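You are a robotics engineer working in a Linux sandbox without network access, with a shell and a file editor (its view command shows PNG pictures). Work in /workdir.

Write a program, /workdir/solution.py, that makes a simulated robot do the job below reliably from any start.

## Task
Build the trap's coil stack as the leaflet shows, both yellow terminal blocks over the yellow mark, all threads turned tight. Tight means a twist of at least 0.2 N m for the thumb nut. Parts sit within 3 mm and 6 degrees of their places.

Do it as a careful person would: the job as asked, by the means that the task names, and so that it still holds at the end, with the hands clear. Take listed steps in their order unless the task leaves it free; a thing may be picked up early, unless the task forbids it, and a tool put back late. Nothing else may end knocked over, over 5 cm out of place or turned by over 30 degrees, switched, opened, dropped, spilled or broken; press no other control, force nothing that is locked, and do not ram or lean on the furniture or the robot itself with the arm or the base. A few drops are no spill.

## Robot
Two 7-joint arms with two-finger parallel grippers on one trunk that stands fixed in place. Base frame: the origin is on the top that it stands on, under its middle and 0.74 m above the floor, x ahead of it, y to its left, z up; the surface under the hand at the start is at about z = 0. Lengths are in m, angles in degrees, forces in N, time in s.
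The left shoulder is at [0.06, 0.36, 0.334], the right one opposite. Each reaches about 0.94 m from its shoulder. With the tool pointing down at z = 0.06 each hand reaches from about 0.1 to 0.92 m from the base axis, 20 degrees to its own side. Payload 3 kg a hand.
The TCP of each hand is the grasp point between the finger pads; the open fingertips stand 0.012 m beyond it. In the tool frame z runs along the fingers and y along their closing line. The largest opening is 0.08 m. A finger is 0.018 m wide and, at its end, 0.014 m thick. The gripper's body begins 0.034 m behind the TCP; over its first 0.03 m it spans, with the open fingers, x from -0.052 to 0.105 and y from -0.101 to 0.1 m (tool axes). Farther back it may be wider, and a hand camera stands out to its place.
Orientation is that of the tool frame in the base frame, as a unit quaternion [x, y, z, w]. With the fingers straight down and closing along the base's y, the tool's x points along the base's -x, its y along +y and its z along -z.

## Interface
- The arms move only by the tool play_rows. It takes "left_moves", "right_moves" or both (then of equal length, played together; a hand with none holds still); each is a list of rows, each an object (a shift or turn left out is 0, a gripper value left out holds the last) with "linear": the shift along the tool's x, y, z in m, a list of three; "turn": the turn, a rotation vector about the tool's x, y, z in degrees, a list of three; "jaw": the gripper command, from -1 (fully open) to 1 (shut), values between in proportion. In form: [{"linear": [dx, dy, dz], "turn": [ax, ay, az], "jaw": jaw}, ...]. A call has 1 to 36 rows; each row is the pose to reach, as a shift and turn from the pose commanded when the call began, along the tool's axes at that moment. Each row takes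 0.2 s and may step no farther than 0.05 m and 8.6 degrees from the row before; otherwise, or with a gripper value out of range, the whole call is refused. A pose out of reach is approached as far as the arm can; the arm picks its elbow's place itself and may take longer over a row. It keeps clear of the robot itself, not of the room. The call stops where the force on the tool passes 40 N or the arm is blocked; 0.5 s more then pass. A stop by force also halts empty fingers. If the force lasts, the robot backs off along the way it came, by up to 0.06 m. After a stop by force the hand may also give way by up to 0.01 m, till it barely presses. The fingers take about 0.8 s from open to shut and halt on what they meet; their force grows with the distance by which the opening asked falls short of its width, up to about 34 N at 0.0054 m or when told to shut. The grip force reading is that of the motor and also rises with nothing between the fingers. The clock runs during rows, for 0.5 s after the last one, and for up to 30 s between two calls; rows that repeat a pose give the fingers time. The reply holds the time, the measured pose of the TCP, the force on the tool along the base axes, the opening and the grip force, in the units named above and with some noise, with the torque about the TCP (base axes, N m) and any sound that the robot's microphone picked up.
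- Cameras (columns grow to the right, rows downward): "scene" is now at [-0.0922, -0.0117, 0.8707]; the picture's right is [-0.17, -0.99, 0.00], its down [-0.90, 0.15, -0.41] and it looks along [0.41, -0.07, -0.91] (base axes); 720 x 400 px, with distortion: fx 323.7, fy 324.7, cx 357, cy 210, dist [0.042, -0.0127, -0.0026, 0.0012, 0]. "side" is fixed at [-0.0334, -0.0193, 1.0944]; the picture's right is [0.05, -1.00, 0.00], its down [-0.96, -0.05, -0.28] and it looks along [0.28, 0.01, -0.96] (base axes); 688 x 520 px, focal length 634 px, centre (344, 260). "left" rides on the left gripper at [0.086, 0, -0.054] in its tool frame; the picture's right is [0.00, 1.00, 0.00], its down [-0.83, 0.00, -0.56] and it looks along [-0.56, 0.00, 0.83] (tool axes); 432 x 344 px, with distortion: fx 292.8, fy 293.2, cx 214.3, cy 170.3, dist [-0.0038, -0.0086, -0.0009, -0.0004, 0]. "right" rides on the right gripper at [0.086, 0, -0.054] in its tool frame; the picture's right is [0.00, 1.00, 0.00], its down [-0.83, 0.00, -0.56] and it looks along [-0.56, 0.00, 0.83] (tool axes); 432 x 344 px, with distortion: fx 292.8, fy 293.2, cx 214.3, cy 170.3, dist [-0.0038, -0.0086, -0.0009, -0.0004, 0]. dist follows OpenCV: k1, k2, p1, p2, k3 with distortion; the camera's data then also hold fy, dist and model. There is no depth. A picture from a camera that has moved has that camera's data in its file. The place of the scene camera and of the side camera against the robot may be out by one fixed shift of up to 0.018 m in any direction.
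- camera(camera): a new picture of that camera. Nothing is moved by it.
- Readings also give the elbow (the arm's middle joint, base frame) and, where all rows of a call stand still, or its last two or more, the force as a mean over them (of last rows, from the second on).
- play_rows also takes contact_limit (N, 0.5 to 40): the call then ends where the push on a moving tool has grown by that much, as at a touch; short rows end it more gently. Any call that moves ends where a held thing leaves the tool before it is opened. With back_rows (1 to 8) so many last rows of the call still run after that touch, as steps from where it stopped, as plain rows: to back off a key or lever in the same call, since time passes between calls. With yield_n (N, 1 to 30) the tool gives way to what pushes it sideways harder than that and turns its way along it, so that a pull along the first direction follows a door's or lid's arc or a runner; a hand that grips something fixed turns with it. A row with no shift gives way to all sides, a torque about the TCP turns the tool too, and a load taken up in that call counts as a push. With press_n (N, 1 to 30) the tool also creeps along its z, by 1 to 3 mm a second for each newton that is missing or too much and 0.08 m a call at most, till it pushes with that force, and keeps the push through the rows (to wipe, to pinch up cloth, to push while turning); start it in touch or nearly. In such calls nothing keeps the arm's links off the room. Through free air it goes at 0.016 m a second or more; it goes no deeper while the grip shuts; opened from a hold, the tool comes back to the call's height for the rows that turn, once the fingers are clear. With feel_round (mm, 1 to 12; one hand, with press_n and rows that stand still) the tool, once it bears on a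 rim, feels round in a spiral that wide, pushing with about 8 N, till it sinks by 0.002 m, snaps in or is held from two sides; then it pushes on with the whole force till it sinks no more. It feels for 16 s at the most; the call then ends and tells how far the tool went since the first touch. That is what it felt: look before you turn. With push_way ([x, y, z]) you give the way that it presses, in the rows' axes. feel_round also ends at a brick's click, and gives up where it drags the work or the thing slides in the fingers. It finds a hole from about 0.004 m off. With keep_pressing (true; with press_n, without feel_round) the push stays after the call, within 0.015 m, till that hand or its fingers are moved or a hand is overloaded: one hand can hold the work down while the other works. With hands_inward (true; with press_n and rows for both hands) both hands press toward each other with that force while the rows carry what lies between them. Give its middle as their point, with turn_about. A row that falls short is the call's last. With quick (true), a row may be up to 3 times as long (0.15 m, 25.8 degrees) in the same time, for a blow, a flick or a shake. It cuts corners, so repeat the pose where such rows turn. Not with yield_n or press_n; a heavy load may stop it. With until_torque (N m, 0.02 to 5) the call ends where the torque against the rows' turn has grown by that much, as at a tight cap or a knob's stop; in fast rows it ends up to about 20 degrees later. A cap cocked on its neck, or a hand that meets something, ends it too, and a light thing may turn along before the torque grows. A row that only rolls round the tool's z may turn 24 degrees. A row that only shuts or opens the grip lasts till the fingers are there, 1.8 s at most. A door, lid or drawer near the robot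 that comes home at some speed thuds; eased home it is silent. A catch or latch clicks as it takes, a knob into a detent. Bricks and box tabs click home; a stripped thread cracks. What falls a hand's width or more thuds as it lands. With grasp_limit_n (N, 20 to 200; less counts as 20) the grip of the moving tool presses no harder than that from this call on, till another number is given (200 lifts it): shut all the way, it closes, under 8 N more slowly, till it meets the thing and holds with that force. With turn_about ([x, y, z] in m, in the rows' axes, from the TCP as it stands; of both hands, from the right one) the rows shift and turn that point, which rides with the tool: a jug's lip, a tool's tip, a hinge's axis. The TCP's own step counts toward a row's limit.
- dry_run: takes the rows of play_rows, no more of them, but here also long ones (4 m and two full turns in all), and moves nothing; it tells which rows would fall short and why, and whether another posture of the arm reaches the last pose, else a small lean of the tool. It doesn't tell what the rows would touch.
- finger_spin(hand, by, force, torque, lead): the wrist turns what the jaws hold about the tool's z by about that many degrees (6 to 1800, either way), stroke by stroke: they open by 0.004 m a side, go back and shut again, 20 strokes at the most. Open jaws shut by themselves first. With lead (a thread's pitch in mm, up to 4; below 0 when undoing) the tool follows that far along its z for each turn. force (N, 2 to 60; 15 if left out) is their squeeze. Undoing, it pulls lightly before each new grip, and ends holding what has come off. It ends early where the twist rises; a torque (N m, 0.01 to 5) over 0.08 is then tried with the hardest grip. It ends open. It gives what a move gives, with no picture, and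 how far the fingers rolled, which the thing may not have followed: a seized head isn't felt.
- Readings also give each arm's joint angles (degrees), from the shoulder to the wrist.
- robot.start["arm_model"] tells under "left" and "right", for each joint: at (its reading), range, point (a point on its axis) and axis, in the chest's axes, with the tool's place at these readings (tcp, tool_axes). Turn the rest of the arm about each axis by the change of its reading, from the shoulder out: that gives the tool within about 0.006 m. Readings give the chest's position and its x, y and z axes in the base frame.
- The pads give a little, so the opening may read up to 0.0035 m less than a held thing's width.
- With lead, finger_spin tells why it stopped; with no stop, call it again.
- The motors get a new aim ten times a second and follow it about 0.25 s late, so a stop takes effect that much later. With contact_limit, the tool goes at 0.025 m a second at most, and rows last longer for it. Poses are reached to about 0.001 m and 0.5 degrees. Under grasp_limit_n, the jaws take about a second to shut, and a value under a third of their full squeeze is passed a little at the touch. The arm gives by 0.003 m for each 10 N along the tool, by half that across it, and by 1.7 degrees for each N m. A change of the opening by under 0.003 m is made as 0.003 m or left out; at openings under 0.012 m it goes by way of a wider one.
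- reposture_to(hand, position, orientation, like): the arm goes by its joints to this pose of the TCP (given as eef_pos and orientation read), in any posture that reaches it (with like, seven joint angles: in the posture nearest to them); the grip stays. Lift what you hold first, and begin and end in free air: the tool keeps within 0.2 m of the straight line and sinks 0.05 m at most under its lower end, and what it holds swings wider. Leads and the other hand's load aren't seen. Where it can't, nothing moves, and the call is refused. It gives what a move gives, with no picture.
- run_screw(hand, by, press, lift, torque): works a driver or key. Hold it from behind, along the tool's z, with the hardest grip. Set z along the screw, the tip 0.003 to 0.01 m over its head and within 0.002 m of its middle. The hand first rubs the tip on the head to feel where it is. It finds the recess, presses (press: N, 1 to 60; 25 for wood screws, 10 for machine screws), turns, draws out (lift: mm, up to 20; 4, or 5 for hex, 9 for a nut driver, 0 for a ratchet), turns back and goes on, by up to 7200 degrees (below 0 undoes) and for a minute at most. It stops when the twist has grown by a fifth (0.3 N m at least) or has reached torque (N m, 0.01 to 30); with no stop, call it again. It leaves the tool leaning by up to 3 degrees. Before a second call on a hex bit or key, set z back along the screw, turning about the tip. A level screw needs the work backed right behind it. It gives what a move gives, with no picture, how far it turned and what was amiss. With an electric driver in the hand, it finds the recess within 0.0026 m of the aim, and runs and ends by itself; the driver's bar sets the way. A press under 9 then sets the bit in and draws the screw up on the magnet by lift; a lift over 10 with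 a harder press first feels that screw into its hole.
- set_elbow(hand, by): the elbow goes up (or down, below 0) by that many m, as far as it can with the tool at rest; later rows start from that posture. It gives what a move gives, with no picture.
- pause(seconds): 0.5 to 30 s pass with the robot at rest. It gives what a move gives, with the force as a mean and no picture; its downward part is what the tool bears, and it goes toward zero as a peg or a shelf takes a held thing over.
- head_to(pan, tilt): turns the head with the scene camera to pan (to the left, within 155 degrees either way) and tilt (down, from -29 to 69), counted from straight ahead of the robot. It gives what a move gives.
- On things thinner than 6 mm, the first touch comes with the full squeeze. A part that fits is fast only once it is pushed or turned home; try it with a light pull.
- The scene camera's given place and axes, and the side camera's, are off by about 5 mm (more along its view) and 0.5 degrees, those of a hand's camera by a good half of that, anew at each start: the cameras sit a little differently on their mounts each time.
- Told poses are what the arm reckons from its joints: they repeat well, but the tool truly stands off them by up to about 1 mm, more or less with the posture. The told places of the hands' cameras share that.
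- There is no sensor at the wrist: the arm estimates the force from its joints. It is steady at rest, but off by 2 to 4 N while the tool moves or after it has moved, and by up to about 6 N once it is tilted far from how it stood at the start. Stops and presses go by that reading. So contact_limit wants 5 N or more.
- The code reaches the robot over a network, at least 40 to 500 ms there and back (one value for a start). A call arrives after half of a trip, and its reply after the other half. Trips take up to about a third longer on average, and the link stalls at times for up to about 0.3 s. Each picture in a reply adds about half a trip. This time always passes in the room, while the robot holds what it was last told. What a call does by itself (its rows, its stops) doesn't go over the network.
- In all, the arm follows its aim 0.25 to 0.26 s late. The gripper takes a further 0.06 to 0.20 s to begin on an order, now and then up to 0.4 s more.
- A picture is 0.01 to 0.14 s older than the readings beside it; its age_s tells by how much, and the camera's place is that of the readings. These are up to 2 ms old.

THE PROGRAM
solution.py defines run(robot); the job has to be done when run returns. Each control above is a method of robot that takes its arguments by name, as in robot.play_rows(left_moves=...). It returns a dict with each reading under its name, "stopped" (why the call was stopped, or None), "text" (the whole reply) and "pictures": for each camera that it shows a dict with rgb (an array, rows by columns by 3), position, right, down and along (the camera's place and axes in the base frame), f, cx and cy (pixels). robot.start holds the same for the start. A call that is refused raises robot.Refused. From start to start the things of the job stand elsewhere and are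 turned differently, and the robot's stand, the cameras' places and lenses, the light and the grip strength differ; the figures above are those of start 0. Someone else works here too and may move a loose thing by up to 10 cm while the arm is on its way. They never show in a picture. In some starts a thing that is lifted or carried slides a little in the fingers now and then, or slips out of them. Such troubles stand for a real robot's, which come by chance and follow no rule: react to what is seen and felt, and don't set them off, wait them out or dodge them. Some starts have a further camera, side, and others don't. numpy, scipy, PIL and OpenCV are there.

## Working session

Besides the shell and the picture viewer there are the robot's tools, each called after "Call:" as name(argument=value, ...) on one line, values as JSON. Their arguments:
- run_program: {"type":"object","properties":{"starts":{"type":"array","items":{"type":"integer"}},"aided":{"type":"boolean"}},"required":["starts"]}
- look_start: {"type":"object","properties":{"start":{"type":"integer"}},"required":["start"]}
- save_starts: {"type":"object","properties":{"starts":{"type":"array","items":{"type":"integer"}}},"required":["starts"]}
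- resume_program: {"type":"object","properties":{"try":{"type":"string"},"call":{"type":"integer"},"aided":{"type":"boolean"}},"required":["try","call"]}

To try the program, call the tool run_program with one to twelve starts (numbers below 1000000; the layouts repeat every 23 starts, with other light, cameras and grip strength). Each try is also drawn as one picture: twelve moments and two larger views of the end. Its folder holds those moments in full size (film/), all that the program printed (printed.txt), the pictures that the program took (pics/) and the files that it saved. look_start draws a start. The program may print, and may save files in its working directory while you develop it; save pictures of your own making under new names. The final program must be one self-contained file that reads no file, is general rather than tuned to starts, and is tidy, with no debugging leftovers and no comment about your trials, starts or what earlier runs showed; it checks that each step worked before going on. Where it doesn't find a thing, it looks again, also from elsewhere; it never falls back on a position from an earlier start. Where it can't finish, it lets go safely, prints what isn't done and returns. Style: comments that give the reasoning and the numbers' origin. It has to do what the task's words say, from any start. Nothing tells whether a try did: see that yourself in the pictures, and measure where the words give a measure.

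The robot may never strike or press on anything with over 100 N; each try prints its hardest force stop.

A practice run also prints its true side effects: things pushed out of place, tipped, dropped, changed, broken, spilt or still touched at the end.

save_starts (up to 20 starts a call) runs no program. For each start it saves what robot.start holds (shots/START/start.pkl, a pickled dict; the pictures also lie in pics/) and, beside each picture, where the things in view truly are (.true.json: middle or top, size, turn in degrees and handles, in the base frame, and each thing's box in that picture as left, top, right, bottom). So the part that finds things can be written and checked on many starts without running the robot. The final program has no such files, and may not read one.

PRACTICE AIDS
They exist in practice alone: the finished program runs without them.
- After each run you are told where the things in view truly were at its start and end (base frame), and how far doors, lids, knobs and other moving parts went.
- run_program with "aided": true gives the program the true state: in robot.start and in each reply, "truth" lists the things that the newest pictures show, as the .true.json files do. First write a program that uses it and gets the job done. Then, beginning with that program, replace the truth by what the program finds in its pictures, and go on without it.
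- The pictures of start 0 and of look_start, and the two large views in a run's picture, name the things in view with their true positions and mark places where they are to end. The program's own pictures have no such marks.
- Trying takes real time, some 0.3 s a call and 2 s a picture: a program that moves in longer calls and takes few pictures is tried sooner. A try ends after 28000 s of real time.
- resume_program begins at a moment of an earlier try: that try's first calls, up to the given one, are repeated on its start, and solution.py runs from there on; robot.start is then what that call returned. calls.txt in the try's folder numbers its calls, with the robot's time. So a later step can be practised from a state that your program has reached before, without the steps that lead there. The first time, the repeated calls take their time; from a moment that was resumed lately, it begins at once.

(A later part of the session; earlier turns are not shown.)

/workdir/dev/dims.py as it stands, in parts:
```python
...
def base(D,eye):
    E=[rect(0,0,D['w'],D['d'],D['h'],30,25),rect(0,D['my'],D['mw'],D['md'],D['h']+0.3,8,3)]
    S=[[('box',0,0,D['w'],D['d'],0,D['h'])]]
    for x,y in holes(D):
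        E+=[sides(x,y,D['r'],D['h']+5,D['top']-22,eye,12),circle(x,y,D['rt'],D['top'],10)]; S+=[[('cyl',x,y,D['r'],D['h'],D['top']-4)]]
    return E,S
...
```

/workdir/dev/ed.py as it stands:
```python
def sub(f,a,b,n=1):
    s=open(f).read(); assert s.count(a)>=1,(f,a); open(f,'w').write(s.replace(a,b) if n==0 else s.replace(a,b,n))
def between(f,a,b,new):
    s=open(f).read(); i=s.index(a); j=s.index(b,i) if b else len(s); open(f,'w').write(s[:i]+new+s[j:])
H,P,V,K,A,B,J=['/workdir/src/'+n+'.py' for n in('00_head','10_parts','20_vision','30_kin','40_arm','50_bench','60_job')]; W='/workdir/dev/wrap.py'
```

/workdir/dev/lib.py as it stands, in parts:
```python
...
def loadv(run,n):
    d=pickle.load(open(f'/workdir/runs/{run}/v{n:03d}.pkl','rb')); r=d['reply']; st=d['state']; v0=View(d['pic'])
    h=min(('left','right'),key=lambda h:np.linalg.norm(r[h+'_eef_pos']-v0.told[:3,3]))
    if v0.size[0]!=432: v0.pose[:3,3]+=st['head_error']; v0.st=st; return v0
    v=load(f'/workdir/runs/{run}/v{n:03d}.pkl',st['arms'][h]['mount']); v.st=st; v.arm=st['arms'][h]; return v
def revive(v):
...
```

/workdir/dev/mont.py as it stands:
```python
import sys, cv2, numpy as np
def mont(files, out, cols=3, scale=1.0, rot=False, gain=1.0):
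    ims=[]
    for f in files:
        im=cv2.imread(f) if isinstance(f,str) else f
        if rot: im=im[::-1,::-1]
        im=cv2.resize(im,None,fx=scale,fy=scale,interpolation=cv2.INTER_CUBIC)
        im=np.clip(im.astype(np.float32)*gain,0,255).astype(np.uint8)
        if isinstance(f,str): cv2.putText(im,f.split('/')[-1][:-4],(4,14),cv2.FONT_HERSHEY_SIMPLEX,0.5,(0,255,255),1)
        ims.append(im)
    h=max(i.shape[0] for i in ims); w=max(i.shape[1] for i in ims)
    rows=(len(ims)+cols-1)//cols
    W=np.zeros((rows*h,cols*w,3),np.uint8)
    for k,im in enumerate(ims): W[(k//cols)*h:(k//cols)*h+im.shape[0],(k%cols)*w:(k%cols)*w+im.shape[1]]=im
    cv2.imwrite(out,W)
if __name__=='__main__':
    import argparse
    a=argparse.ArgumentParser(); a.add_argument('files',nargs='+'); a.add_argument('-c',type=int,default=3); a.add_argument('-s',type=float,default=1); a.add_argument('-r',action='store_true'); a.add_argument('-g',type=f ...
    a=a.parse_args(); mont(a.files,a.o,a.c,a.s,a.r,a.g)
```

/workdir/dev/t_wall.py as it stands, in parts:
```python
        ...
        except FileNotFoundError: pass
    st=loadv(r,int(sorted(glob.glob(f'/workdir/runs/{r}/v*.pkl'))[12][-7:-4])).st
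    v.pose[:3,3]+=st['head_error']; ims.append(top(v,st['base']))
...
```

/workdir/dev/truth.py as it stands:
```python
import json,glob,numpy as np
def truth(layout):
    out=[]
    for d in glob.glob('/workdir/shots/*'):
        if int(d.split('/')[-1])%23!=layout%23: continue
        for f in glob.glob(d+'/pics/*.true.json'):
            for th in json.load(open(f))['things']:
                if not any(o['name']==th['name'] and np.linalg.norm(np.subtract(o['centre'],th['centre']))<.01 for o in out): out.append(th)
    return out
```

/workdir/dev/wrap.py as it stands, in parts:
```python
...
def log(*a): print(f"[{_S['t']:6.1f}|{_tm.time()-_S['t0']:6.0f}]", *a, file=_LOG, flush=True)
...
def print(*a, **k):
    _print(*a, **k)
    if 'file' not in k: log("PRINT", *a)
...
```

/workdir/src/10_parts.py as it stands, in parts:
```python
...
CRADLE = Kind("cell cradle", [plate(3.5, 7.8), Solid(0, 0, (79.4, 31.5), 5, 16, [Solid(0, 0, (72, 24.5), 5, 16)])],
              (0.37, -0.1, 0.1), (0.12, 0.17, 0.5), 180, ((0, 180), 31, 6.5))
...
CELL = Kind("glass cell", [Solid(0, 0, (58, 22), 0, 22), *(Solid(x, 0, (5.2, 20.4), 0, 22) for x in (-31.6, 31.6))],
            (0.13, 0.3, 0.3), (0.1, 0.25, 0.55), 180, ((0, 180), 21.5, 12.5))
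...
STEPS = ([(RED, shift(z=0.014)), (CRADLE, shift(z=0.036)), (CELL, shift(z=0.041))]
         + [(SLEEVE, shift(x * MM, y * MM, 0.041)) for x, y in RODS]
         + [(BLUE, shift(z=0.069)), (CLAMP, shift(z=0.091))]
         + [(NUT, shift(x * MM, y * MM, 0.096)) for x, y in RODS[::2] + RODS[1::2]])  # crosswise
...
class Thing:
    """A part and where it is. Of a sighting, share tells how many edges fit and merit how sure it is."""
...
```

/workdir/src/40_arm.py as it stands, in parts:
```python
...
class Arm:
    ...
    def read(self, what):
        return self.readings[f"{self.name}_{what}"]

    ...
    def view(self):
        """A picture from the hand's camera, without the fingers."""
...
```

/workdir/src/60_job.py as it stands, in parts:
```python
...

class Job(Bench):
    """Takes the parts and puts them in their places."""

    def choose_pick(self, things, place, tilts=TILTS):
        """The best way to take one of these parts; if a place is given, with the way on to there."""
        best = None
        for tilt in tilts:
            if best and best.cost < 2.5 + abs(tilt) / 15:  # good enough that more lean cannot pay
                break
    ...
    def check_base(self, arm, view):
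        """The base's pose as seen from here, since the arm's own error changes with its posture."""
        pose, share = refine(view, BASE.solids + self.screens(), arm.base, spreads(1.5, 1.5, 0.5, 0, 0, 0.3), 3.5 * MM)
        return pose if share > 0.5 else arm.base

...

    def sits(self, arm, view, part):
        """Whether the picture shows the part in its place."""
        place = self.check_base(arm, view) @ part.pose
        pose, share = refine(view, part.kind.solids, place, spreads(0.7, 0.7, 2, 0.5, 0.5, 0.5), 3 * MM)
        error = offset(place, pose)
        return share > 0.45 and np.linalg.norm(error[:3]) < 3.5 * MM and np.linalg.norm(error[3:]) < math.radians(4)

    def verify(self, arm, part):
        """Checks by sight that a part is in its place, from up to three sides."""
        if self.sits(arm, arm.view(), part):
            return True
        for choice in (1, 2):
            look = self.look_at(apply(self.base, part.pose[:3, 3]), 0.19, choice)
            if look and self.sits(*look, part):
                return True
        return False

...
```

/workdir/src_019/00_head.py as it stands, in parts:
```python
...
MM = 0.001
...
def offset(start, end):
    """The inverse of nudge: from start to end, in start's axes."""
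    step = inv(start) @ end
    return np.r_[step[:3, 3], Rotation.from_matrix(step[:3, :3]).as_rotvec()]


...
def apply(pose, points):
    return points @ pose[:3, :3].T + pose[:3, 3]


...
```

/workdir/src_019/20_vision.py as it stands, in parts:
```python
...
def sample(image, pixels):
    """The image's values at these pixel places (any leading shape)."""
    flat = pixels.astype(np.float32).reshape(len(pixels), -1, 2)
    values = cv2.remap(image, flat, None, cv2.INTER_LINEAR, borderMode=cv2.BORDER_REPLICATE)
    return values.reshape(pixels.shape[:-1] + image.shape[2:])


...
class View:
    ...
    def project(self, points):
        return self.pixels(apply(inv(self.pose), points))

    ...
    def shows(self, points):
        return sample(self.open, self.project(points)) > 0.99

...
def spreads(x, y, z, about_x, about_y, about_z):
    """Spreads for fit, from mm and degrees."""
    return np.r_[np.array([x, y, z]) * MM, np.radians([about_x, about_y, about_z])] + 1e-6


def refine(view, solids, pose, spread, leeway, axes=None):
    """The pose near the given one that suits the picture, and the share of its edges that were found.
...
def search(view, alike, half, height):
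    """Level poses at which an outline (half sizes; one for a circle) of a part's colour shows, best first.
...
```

View /tmp/a.png

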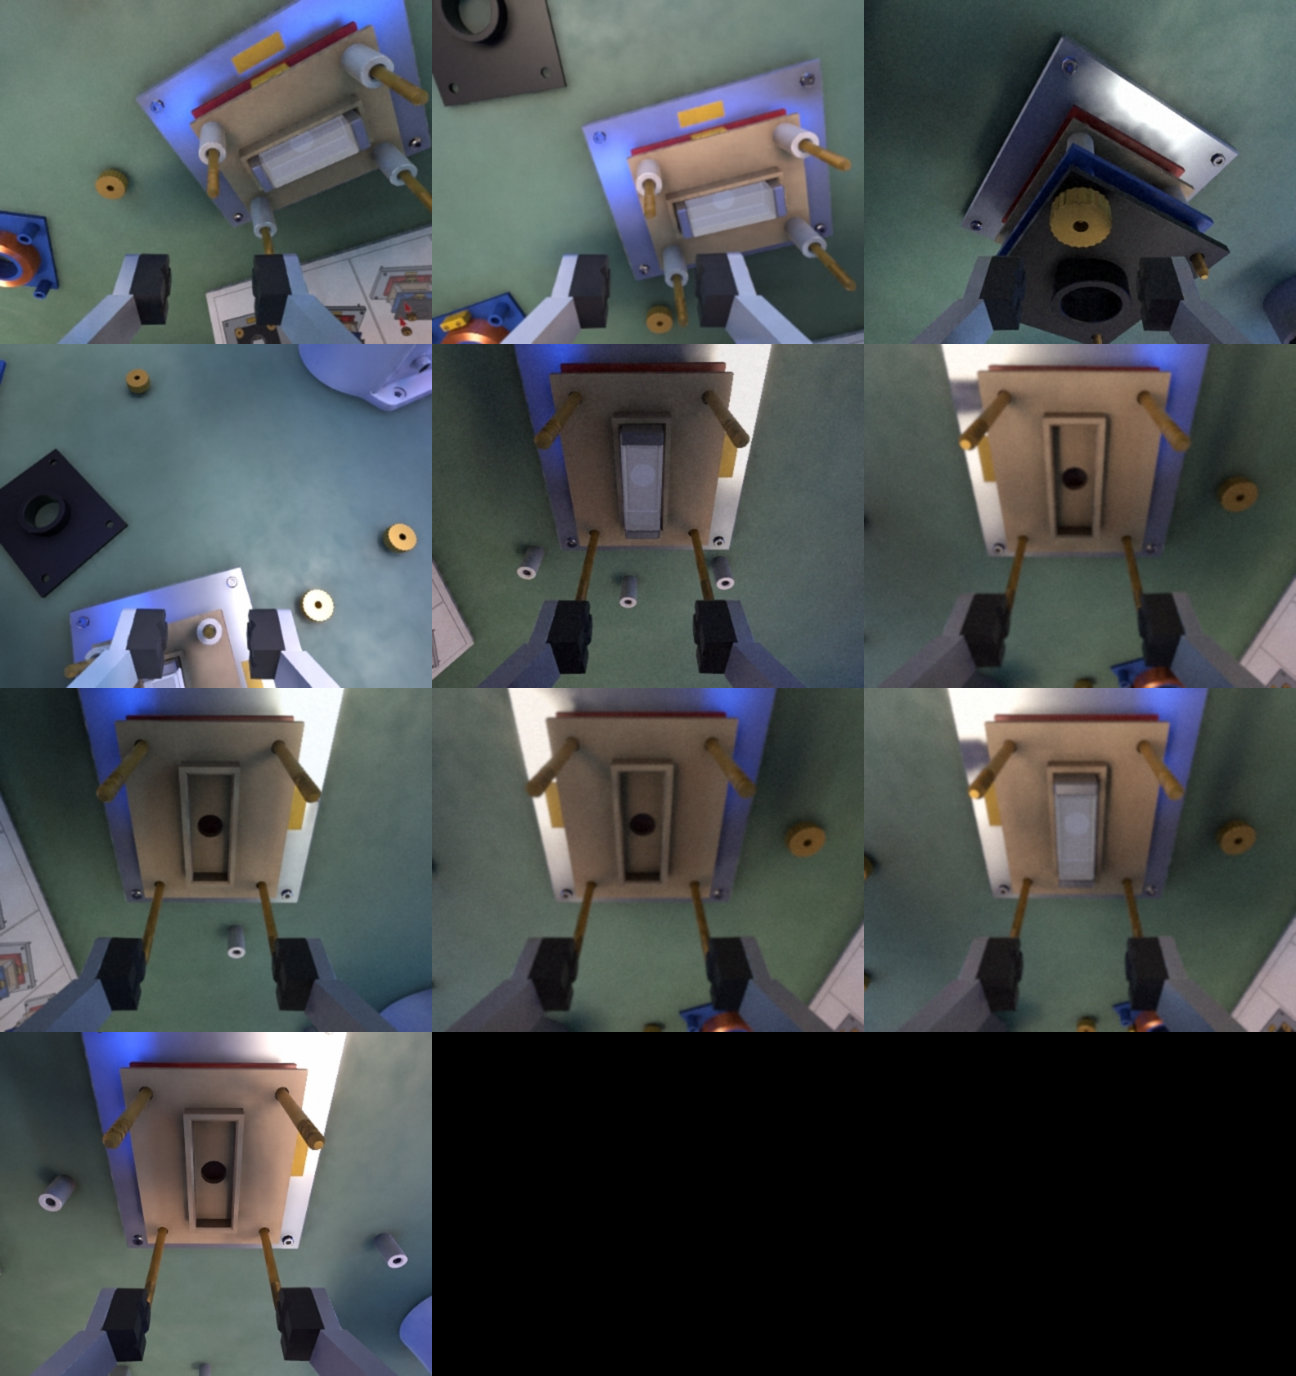

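```bash
cd /workdir/dev; cat > /tmp/e.py <<'E'
exec(open('/workdir/dev/ed.py').read())
between(J,'    def sits(','    def verify(','''    def sits(self, arm, view, part):
        """Whether the picture shows most of the part, and that in its place."""
        place = self.check_base(arm, view) @ part.pose
        pose, share = refine(view, part.kind.solids, place, spreads(0.7, 0.7, 2, 0.5, 0.5, 0.5), 3 * MM)
        error = offset(place, pose)
        return (share > 0.6 and view.shows(apply(place, part.kind.corners)).mean() > 0.4
                and np.linalg.norm(error[:3]) < 3 * MM and np.linalg.norm(error[3:]) < math.radians(4)
                and (part.kind is not CELL or pocket_filled(view, place)))

''')
sub(J,'''class Job(Bench):''','''def pocket_filled(view, place):
    """The empty pocket's walls have the cell's outline, but the cell is bluer than the cradle beside it."""
    def blueness(ys, z):
        points = np.array(list(itertools.product(range(-24, 25, 6), ys, [z]))) * MM
        red, blue, _ = sample(view.colour, view.project(apply(place, points))).T
        return np.median(blue - red)

    return blueness((-5, 0, 5), 22) - blueness((-32, 32), 0) > (CELL.tint - CRADLE.tint) @ [-1, 1, 0] / 2


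class Job(Bench):''')
E
python /tmp/e.py
cat > t_sits4.py <<'E'
exec(open('lib.py').read())
import re
class A: pass
def bl(view,place):
    def blueness(ys, z):
        points = np.array(list(itertools.product(range(-24, 25, 6), ys, [z]))) * MM
        red, blue, _ = sample(view.colour, view.project(apply(place, points))).T
        return np.median(blue - red)
    return blueness((-5, 0, 5), 22) - blueness((-32, 32), 0)
out=collections.defaultdict(list)
runs=sorted(glob.glob('/workdir/runs/019_*')+glob.glob('/workdir/runs/02[01]_*'))
for d in runs:
    r=os.path.basename(d); L=open(d+'/log.txt').read().split('\n')
    for i,l in enumerate(L):
        if 'refine sits' in l and ('choose_pick' in L[i+1] or 'stack is' in ''.join(L[i:i+8])) :
            n=int(re.search(r'#(\d+)',L[i-2])[1]); v=loadv(r,n); j=revive(v); k=len(j.built); built=list(j.built)
            a=A(); a.base=v.arm['base']
            part=Thing(*STEPS[k]); ok=j.sits(a,v,part); pl=a.base@part.pose
            out[part.kind.name,1].append((ok,v.shows(apply(pl,part.kind.corners)).mean(),bl(v,pl)))
            if not ok: print('missed',r,n,part.kind.name,np.round(out[part.kind.name,1][-1],2))
            if k<12:
                nx=Thing(*STEPS[k+1]); j.built=built+[part]; ok=j.sits(a,v,nx); pl=a.base@nx.pose
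                out[nx.kind.name,0].append((ok,v.shows(apply(pl,nx.kind.corners)).mean(),bl(v,pl)))
                if ok: print('false',r,n,nx.kind.name)
for k,x in out.items():
    x=np.array(x,float); print(k,len(x),x[:,0].sum(),np.percentile(x[:,1],[0,10,50]),np.percentile(x[:,2],[0,10,50,90,100]) if k[0]=='glass cell' else '')
E
python t_sits4.py; cat t_slips.py; python t_slips.py | tail -50
```

```text
missed 021_start1 174 blue coil [ 0.    1.   -0.51]
missed 021_start2 68 glass cell [ 0.    1.   -0.04]
missed 021_start5 69 glass cell [ 0.    0.5  -0.01]
('red coil', 1) 33 33.0 [1. 1. 1.] 
('cell cradle', 0) 33 0.0 [1. 1. 1.] 
('cell cradle', 1) 31 31.0 [1. 1. 1.] 
('glass cell', 0) 31 0.0 [1. 1. 1.] [-0.112 -0.099 -0.063 -0.029 -0.006]
('glass cell', 1) 30 28.0 [0.5 1.  1. ] [-0.045  0.36   0.439  0.483  0.503]
('spacer sleeve', 0) 110 0.0 [0.    0.238 1.   ] 
('spacer sleeve', 1) 109 109.0 [0.75 1.   1.  ] 
('blue coil', 0) 29 0.0 [0.292 0.547 0.736] 
('blue coil', 1) 24 23.0 [1. 1. 1.] 
('clamp plate', 0) 24 0.0 [0.875 0.875 1.   ] 
('clamp plate', 1) 26 26.0 [0.75  0.75  0.875] 
('thumb nut', 0) 95 0.0 [0.  0.  0.5] 
('thumb nut', 1) 95 95.0 [1. 1. 1.] 
import glob,re,pickle,os,numpy as np
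for d in sorted(glob.glob('/workdir/runs/0*')):
    if not os.path.exists(d+'/log.txt'): continue
    L=open(d+'/log.txt').read().split('\n')
    vs=sorted(glob.glob(d+'/v*.pkl'))
    for i,l in enumerate(L):
        if 'slipped out' in l:
            try: b=pickle.load(open(vs[-1],'rb'))['state']['base'][:2,3]*1e3
            except Exception: continue
            prev=[x for x in L[max(0,i-14):i] if re.search(r'#\d+ (repost|play_r)',x)]
            P=[np.array(re.search(r'p=\[([^\]]*)\]',x)[1].split(),float) for x in prev]
            g=[k for k,x in enumerate(prev) if 'grasp_limit' in x]
            t=lambda x:float(x[1:7])
            print(os.path.basename(d),l.split('the ')[1].split(' slip')[0],'|',prev[-1].split()[3 if prev[-1].split()[2].startswith('#') else 2][:7],'z',P[-1][2],'to base',np.hypot(*(P[-1][:2]-b)).round(),'from grip',(np.linalg.norm(P[-1]-P[g[-1]]).round(),round(t(prev[-1])-t(prev[g[-1]]),1),len(prev)-1-g[-1]) if g else None)
013_start19 cell cradle | 138] z 168.6 to base 211.0 from grip (np.float64(150.0), 3.0, 2)
013_start2 red coil | 90] z 162.1 to base 111.0 from grip (np.float64(175.0), 6.9, 3)
013_start3 cell cradle | 170] z 88.3 to base 257.0 from grip (np.float64(70.0), 2.1, 1)
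013_start3 cell cradle | 198] z 154.2 to base 98.0 from grip (np.float64(210.0), 4.1, 2)
014_start0 cell cradle | 184] z 160.2 to base 195.0 from grip (np.float64(141.0), 2.8, 2)
014_start1 blue coil | 424] z 88.1 to base 343.0 from grip (np.float64(69.0), 1.5, 1)
014_start7 spacer sleeve | 455] z 100.4 to base 444.0 from grip (np.float64(70.0), 1.5, 1)
014_start7 thumb nut | 1385] z 90.1 to base 360.0 from grip (np.float64(120.0), 3.9, 2)
019_start116 red coil | 99] z 168.2 to base 212.0 from grip (np.float64(150.0), 2.5, 2)
019_start116 cell cradle | 196] z 114.0 to base 161.0 from grip (np.float64(103.0), 2.6, 2)
019_start117 glass cell | 172] z 94.2 to base 423.0 from grip (np.float64(69.0), 1.3, 1)
019_start123 clamp plate | 460] z 86.6 to base 345.0 from grip (np.float64(70.0), 1.6, 1)
019_start127 thumb nut | 688] z 126.6 to base 166.0 from grip (np.float64(208.0), 3.3, 2)
019_start127 thumb nut | 1229] z 127.4 to base 104.0 from grip (np.float64(150.0), 3.2, 2)
019_start133 thumb nut | 1095] z 70.2 to base 232.0 from grip (np.float64(133.0), 4.8, 3)
019_start134 thumb nut | play_r z 86.8 to base 399.0 from grip (np.float64(70.0), 1.3, 1)
020_start121 glass cell | 183] z 94.4 to base 411.0 from grip (np.float64(69.0), 1.2, 1)
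020_start127 thumb nut | 914] z 83.8 to base 198.0 from grip (np.float64(67.0), 1.2, 1)
020_start128 spacer sleeve | 511] z 138.9 to base 100.0 from grip (np.float64(171.0), 3.7, 2)
020_start136 glass cell | 217] z 91.6 to base 512.0 from grip (np.float64(67.0), 1.2, 1)
020_start137 red coil | 137] z 88.2 to base 494.0 from grip (np.float64(70.0), 1.4, 1)
021_start1 clamp plate | 811] z 89.3 to base 477.0 from grip None
021_start5 red coil | 117] z 161.6 to base 161.0 from grip (np.float64(173.0), 4.4, 2)
021_start7 red coil | 116] z 164.4 to base 70.0 from grip (np.float64(194.0), 4.6, 3)
```

```bash
cd /workdir/dev; cat > /tmp/e.py <<'E'
exec(open('/workdir/dev/ed.py').read())
sub(J,'''    """The empty pocket's walls have the cell's outline, but the cell is bluer than the cradle beside it."""''',
'''    """The empty pocket's walls have the cell's outline, but the cell is bluer than the cradle beside it.

    In log B/R the difference is about 0.45, whatever the light, and none with the pocket empty."""''')
sub(J,"> (CELL.tint - CRADLE.tint) @ [-1, 1, 0] / 2","> 0.2")
E
python /tmp/e.py
cd /workdir/runs; for s in 8 10 13 11; do echo == $s; grep -n -E "PRINT|note" 021_start$s/log.txt | cut -c1-200 | grep -A7 -B1 "FORCED" | tail -12; done
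```

```text
== 8
80:[ 136.4|   201]   note (4.5s) sleeve 289.8,300.1,0 m0.66; cell 213.6,309.1,155 m0.58
89:[ 154.6|   222] PRINT FORCED DROP of glass cell step 2 at base [ -8. -61. 143.]
90:[ 154.6|   222] PRINT Trying again: forced slip.
97:[ 163.1|   256]   note (24.6s) cell(s13 z13) 289.7,-143.2,90 m0.51; cell(s19 z41) 287.9,-191.5,90 m0.43; nut 324.0,-313.4,-0 m0.70; sleeve 454.8,-46.8,-0 m0.68; sleeve 278.0,-32.1,-0 m0.54
98:[ 163.1|   262] PRINT Trying again: neither arm can reach the glass cell.
101:[ 174.4|   283]   note (11.2s) cell(s6 z12) 288.5,-142.4,91 m0.57; cell(s25 z37) 287.5,-192.9,91 m0.41; nut 324.0,-313.1,-0 m0.68; sleeve 278.0,-31.9,-0 m0.50
102:[ 174.4|   285] PRINT Trying again: neither arm can reach the glass cell.
105:[ 184.6|   307]   note (14.4s) cell(s6 z13) 288.5,-142.5,91 m0.55; cell(s11 z11) 287.4,-201.9,88 m0.46; nut 324.0,-313.3,-0 m0.68; sleeve 277.8,-31.8,-0 m0.53; sleeve(s90 z0) 453.9,-47.6,34 m0.22
106:[ 184.6|   309] PRINT Trying again: neither arm can reach the glass cell.
== 10
130:[ 197.8|   377]   note (33.9s) cell(s16 z17) 346.2,36.7,123 m0.32; cell(s11 z42) 399.8,79.9,179 m0.24; nut 384.9,-99.9,0 m0.60; nut 417.4,27.0,-0 m0.46
134:[ 209.9|   411]   note (23.4s) cell(s11 z4) 335.5,32.0,121 m0.36; nut 417.1,28.0,0 m0.76; cell(s8 z-3) 293.1,84.9,95 m0.26
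167:[ 253.1|   484]   note (1.4s) sleeve 441.5,661.4,0 m0.66
190:[ 277.8|   527]   note (3.4s) sleeve 426.5,542.4,-0 m0.70
199:[ 289.7|   542] PRINT FORCED DROP of spacer sleeve step 4 at base [-60.  13. 132.]
200:[ 289.7|   542] PRINT Trying again: forced slip.
216:[ 304.6|   573]   note (8.5s) sleeve(s90 z12) 390.7,221.0,167 m0.25; sleeve 458.6,323.8,0 m0.70; nut 418.8,28.3,-0 m0.69
217:[ 304.6|   573] PRINT Trying again: neither arm can reach the spacer sleeve.
231:[ 319.3|   601]   note (7.5s) sleeve(s91 z61) 341.8,166.9,88 m0.28; sleeve 458.5,323.5,-0 m0.68; nut 418.7,28.0,-0 m0.63
232:[ 319.3|   601] PRINT Trying again: neither arm can reach the spacer sleeve.
235:[ 324.3|   613]   note (5.6s) sleeve(s90 z14) 386.7,228.6,0 m0.32; sleeve(s1 z11) 418.4,93.9,-0 m0.26; nut 418.4,28.4,-0 m0.64; sleeve 458.3,324.3,0 m0.63
242:[ 332.6|   639]   note (10.8s) nut 386.8,-98.2,-0 m0.58
== 13
219:[ 381.3|   681] PRINT Trying again: neither arm can reach the spacer sleeve.
222:[ 387.4|   701]   note (13.1s) nut 266.1,-262.5,-0 m0.68; nut 337.0,-212.5,-0 m0.67; nut 345.1,-338.1,-0 m0.58
--
374:[ 598.0|   985]   note (1.2s) blue 477.2,-361.6,-175 m0.66; clamp 510.4,-201.0,82 m0.25
385:[ 616.6|   999] PRINT FORCED DROP of blue coil step 7 at base [-116.   21.  131.]
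386:[ 616.6|   999] PRINT Trying again: forced slip.
389:[ 618.4|  1008]   note (6.7s) blue(s9 z-0) 362.3,65.8,-91 m0.30
390:[ 618.4|  1009] PRINT Trying again: neither arm can reach the blue coil.
393:[ 626.1|  1022]   note (9.0s) blue(s9 z-0) 362.3,65.8,-91 m0.28
394:[ 626.1|  1025] PRINT Trying again: neither arm can reach the blue coil.
397:[ 635.2|  1039]   note (9.2s) blue(s9 z-1) 362.3,65.9,-91 m0.28
398:[ 635.2|  1043] PRINT Trying again: neither arm can reach the blue coil.
== 11
44:[  75.6|   133]   note (8.2s) red 239.8,240.0,180 m0.60; sleeve 254.8,104.0,-0 m0.69; sleeve 300.0,127.1,-0 m0.59; sleeve(s90 z0) 321.4,73.7,108 m0.24
55:[  94.1|   153] PRINT FORCED DROP of red coil step 0 at base [ -5.  15. 133.]
56:[  94.1|   153] PRINT Trying again: forced slip.
72:[ 105.1|   191]   note (22.2s) nut 325.1,-207.7,-0 m0.64; sleeve 320.4,84.3,0 m0.57
75:[ 115.8|   222]   note (23.2s) nut 325.0,-207.5,-0 m0.62; sleeve 320.3,83.9,-0 m0.59
78:[ 129.4|   256]   note (22.6s) sleeve 256.9,105.3,0 m0.59; sleeve 456.9,5.4,0 m0.50; sleeve 302.5,128.2,0 m0.05
81:[ 144.2|   283]   note (15.5s) nut 325.3,-207.4,-0 m0.66; sleeve 456.9,5.7,-0 m0.49; sleeve 320.6,83.7,-0 m0.48
84:[ 155.6|   302]   note (8.5s) cradle 410.2,226.0,123 m0.86; blue 340.9,-372.9,-41 m0.64; clamp 159.7,22.6,2 m0.59; cell 286.0,378.7,38 m0.69; sleeve 319.8,82.8,0 m0.53; sleeve 301.3,127.6,0 m0.53; 
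87:[ 161.8|   315]   note (8.1s) cradle 408.6,224.5,123 m0.81; cell 290.6,382.1,36 m0.65
```

```bash
cd /workdir/dev; cat > t_v.py <<'E'
exec(open('lib.py').read())
ims=[]
for a in sys.argv[1:]:
    r,n=a.split(':'); fs=sorted(glob.glob(f'/workdir/runs/{r}/v*.pkl')); ns=np.array([int(os.path.basename(f)[1:-4]) for f in fs]); n=ns[np.abs(ns-int(n)).argmin()]
    v=loadv(r,n); im=cv2.resize(np.clip(v.image[:,:,::-1]*1.2,0,255).astype(np.uint8),(432,344)); cv2.putText(im,f'{r} {n}',(4,14),0,.45,(0,255,255),1); ims.append(im)
while len(ims)%3: ims.append(ims[0]*0)
cv2.imwrite('/tmp/a.png',np.vstack([np.hstack(ims[i:i+3]) for i in range(0,len(ims),3)]))
E
cd /workdir/runs; for x in 8:97 8:101 10:216 10:235 13:389 13:393 11:72 11:75 11:78; do s=${x%:*}; n=${x#*:}; head -$n 021_start$s/log.txt | grep camera | tail -1 | sed -E "s/.*#([0-9]+).*/021_start$s:\1/"; done > /tmp/l; cd ../dev; python t_v.py $(cat /tmp/l); cat /tmp/l
```

```text
021_start8:70
021_start8:72
021_start10:147
021_start10:156
021_start13:260
021_start13:262
021_start11:49
021_start11:51
021_start11:53
```

View /tmp/a.png

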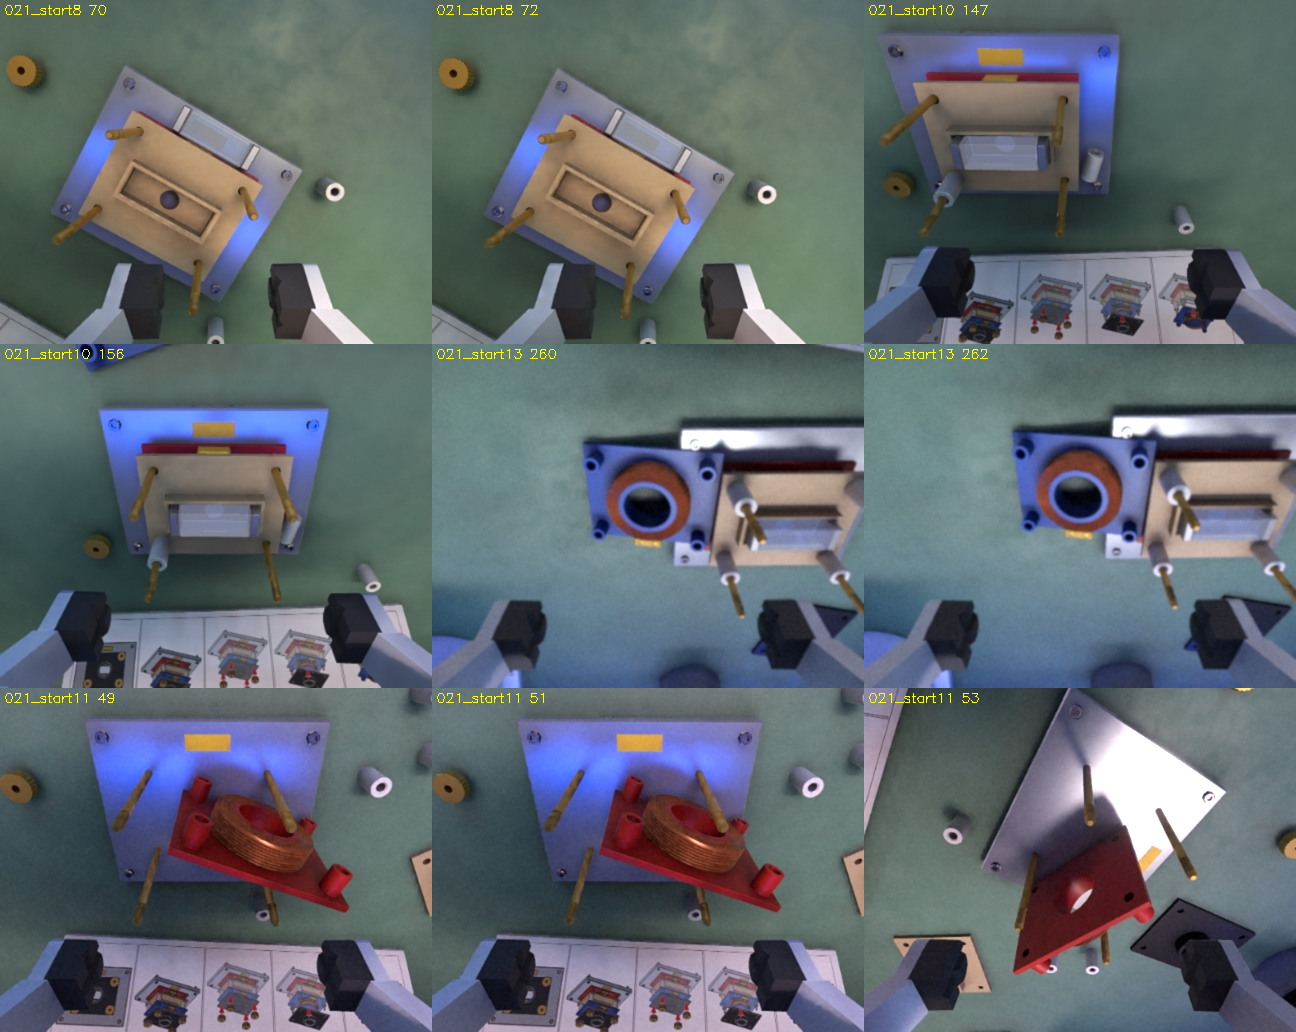

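```bash
cd /workdir; cp -r src src_021; grep -n -E "\.opening|\.width|\.tips|hand_turns|grips\(" src/*.py
```

```text
src/10_parts.py:105:        self.hand_turns, self.width, self.tips = grip[0], grip[1] * MM, grip[2] * MM
src/10_parts.py:106:        self.opening = min(self.width + 15 * MM, 0.08)
src/40_arm.py:15:        self.opening, self.shut = 0.08, False
src/40_arm.py:41:    def grips(self, kind):
src/40_arm.py:43:        return abs(self.read("finger_gap") - kind.width) < 2.5 * MM and self.read("finger_force") > 8
src/40_arm.py:50:        if self.held and ("left the tool" in (stopped or "") or self.read("finger_gap") < self.held.kind.width - 5 * MM):
src/40_arm.py:89:        self.opening, self.shut = max(opening, self.read("finger_gap")), opening == 0
src/50_bench.py:44:        return Space(arm.linkage, blocks, other.blocks(posture), opening or arm.opening, held, arm.barred)
src/60_job.py:29:        depths = [(0, kind.tips)] + ([(4 * MM, low), (8 * MM, low)] if tilt == max(TILTS) and kind.small else [])
src/60_job.py:31:                for hand_turn in kind.hand_turns for short, tips in depths]
src/60_job.py:38:        ways = [(0, thing, thing.footing() @ turn("z", hand_turn) @ shift(z=low)) for hand_turn in kind.hand_turns]
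src/60_job.py:72:                space = self.space(arm, thing.kind.opening, without=thing)
src/60_job.py:99:        space = self.space(arm, kind.opening, held)
src/60_job.py:116:        if abs(arm.opening - kind.opening) > 2 * MM:
src/60_job.py:117:            arm.set_jaws(kind.opening)
src/60_job.py:144:        if not arm.grips(kind):
src/60_job.py:195:            if not self.allows(arm, way, kind.opening) or kind is NUT and not spinnable(arm.held):
src/60_job.py:208:        arm.set_jaws(kind.opening)
src/60_job.py:269:            arm.set_jaws(NUT.opening)
src/60_job.py:300:        space = self.space(arm, kind.opening, held)
src/60_job.py:337:                arm.set_jaws(thing.kind.opening)
```

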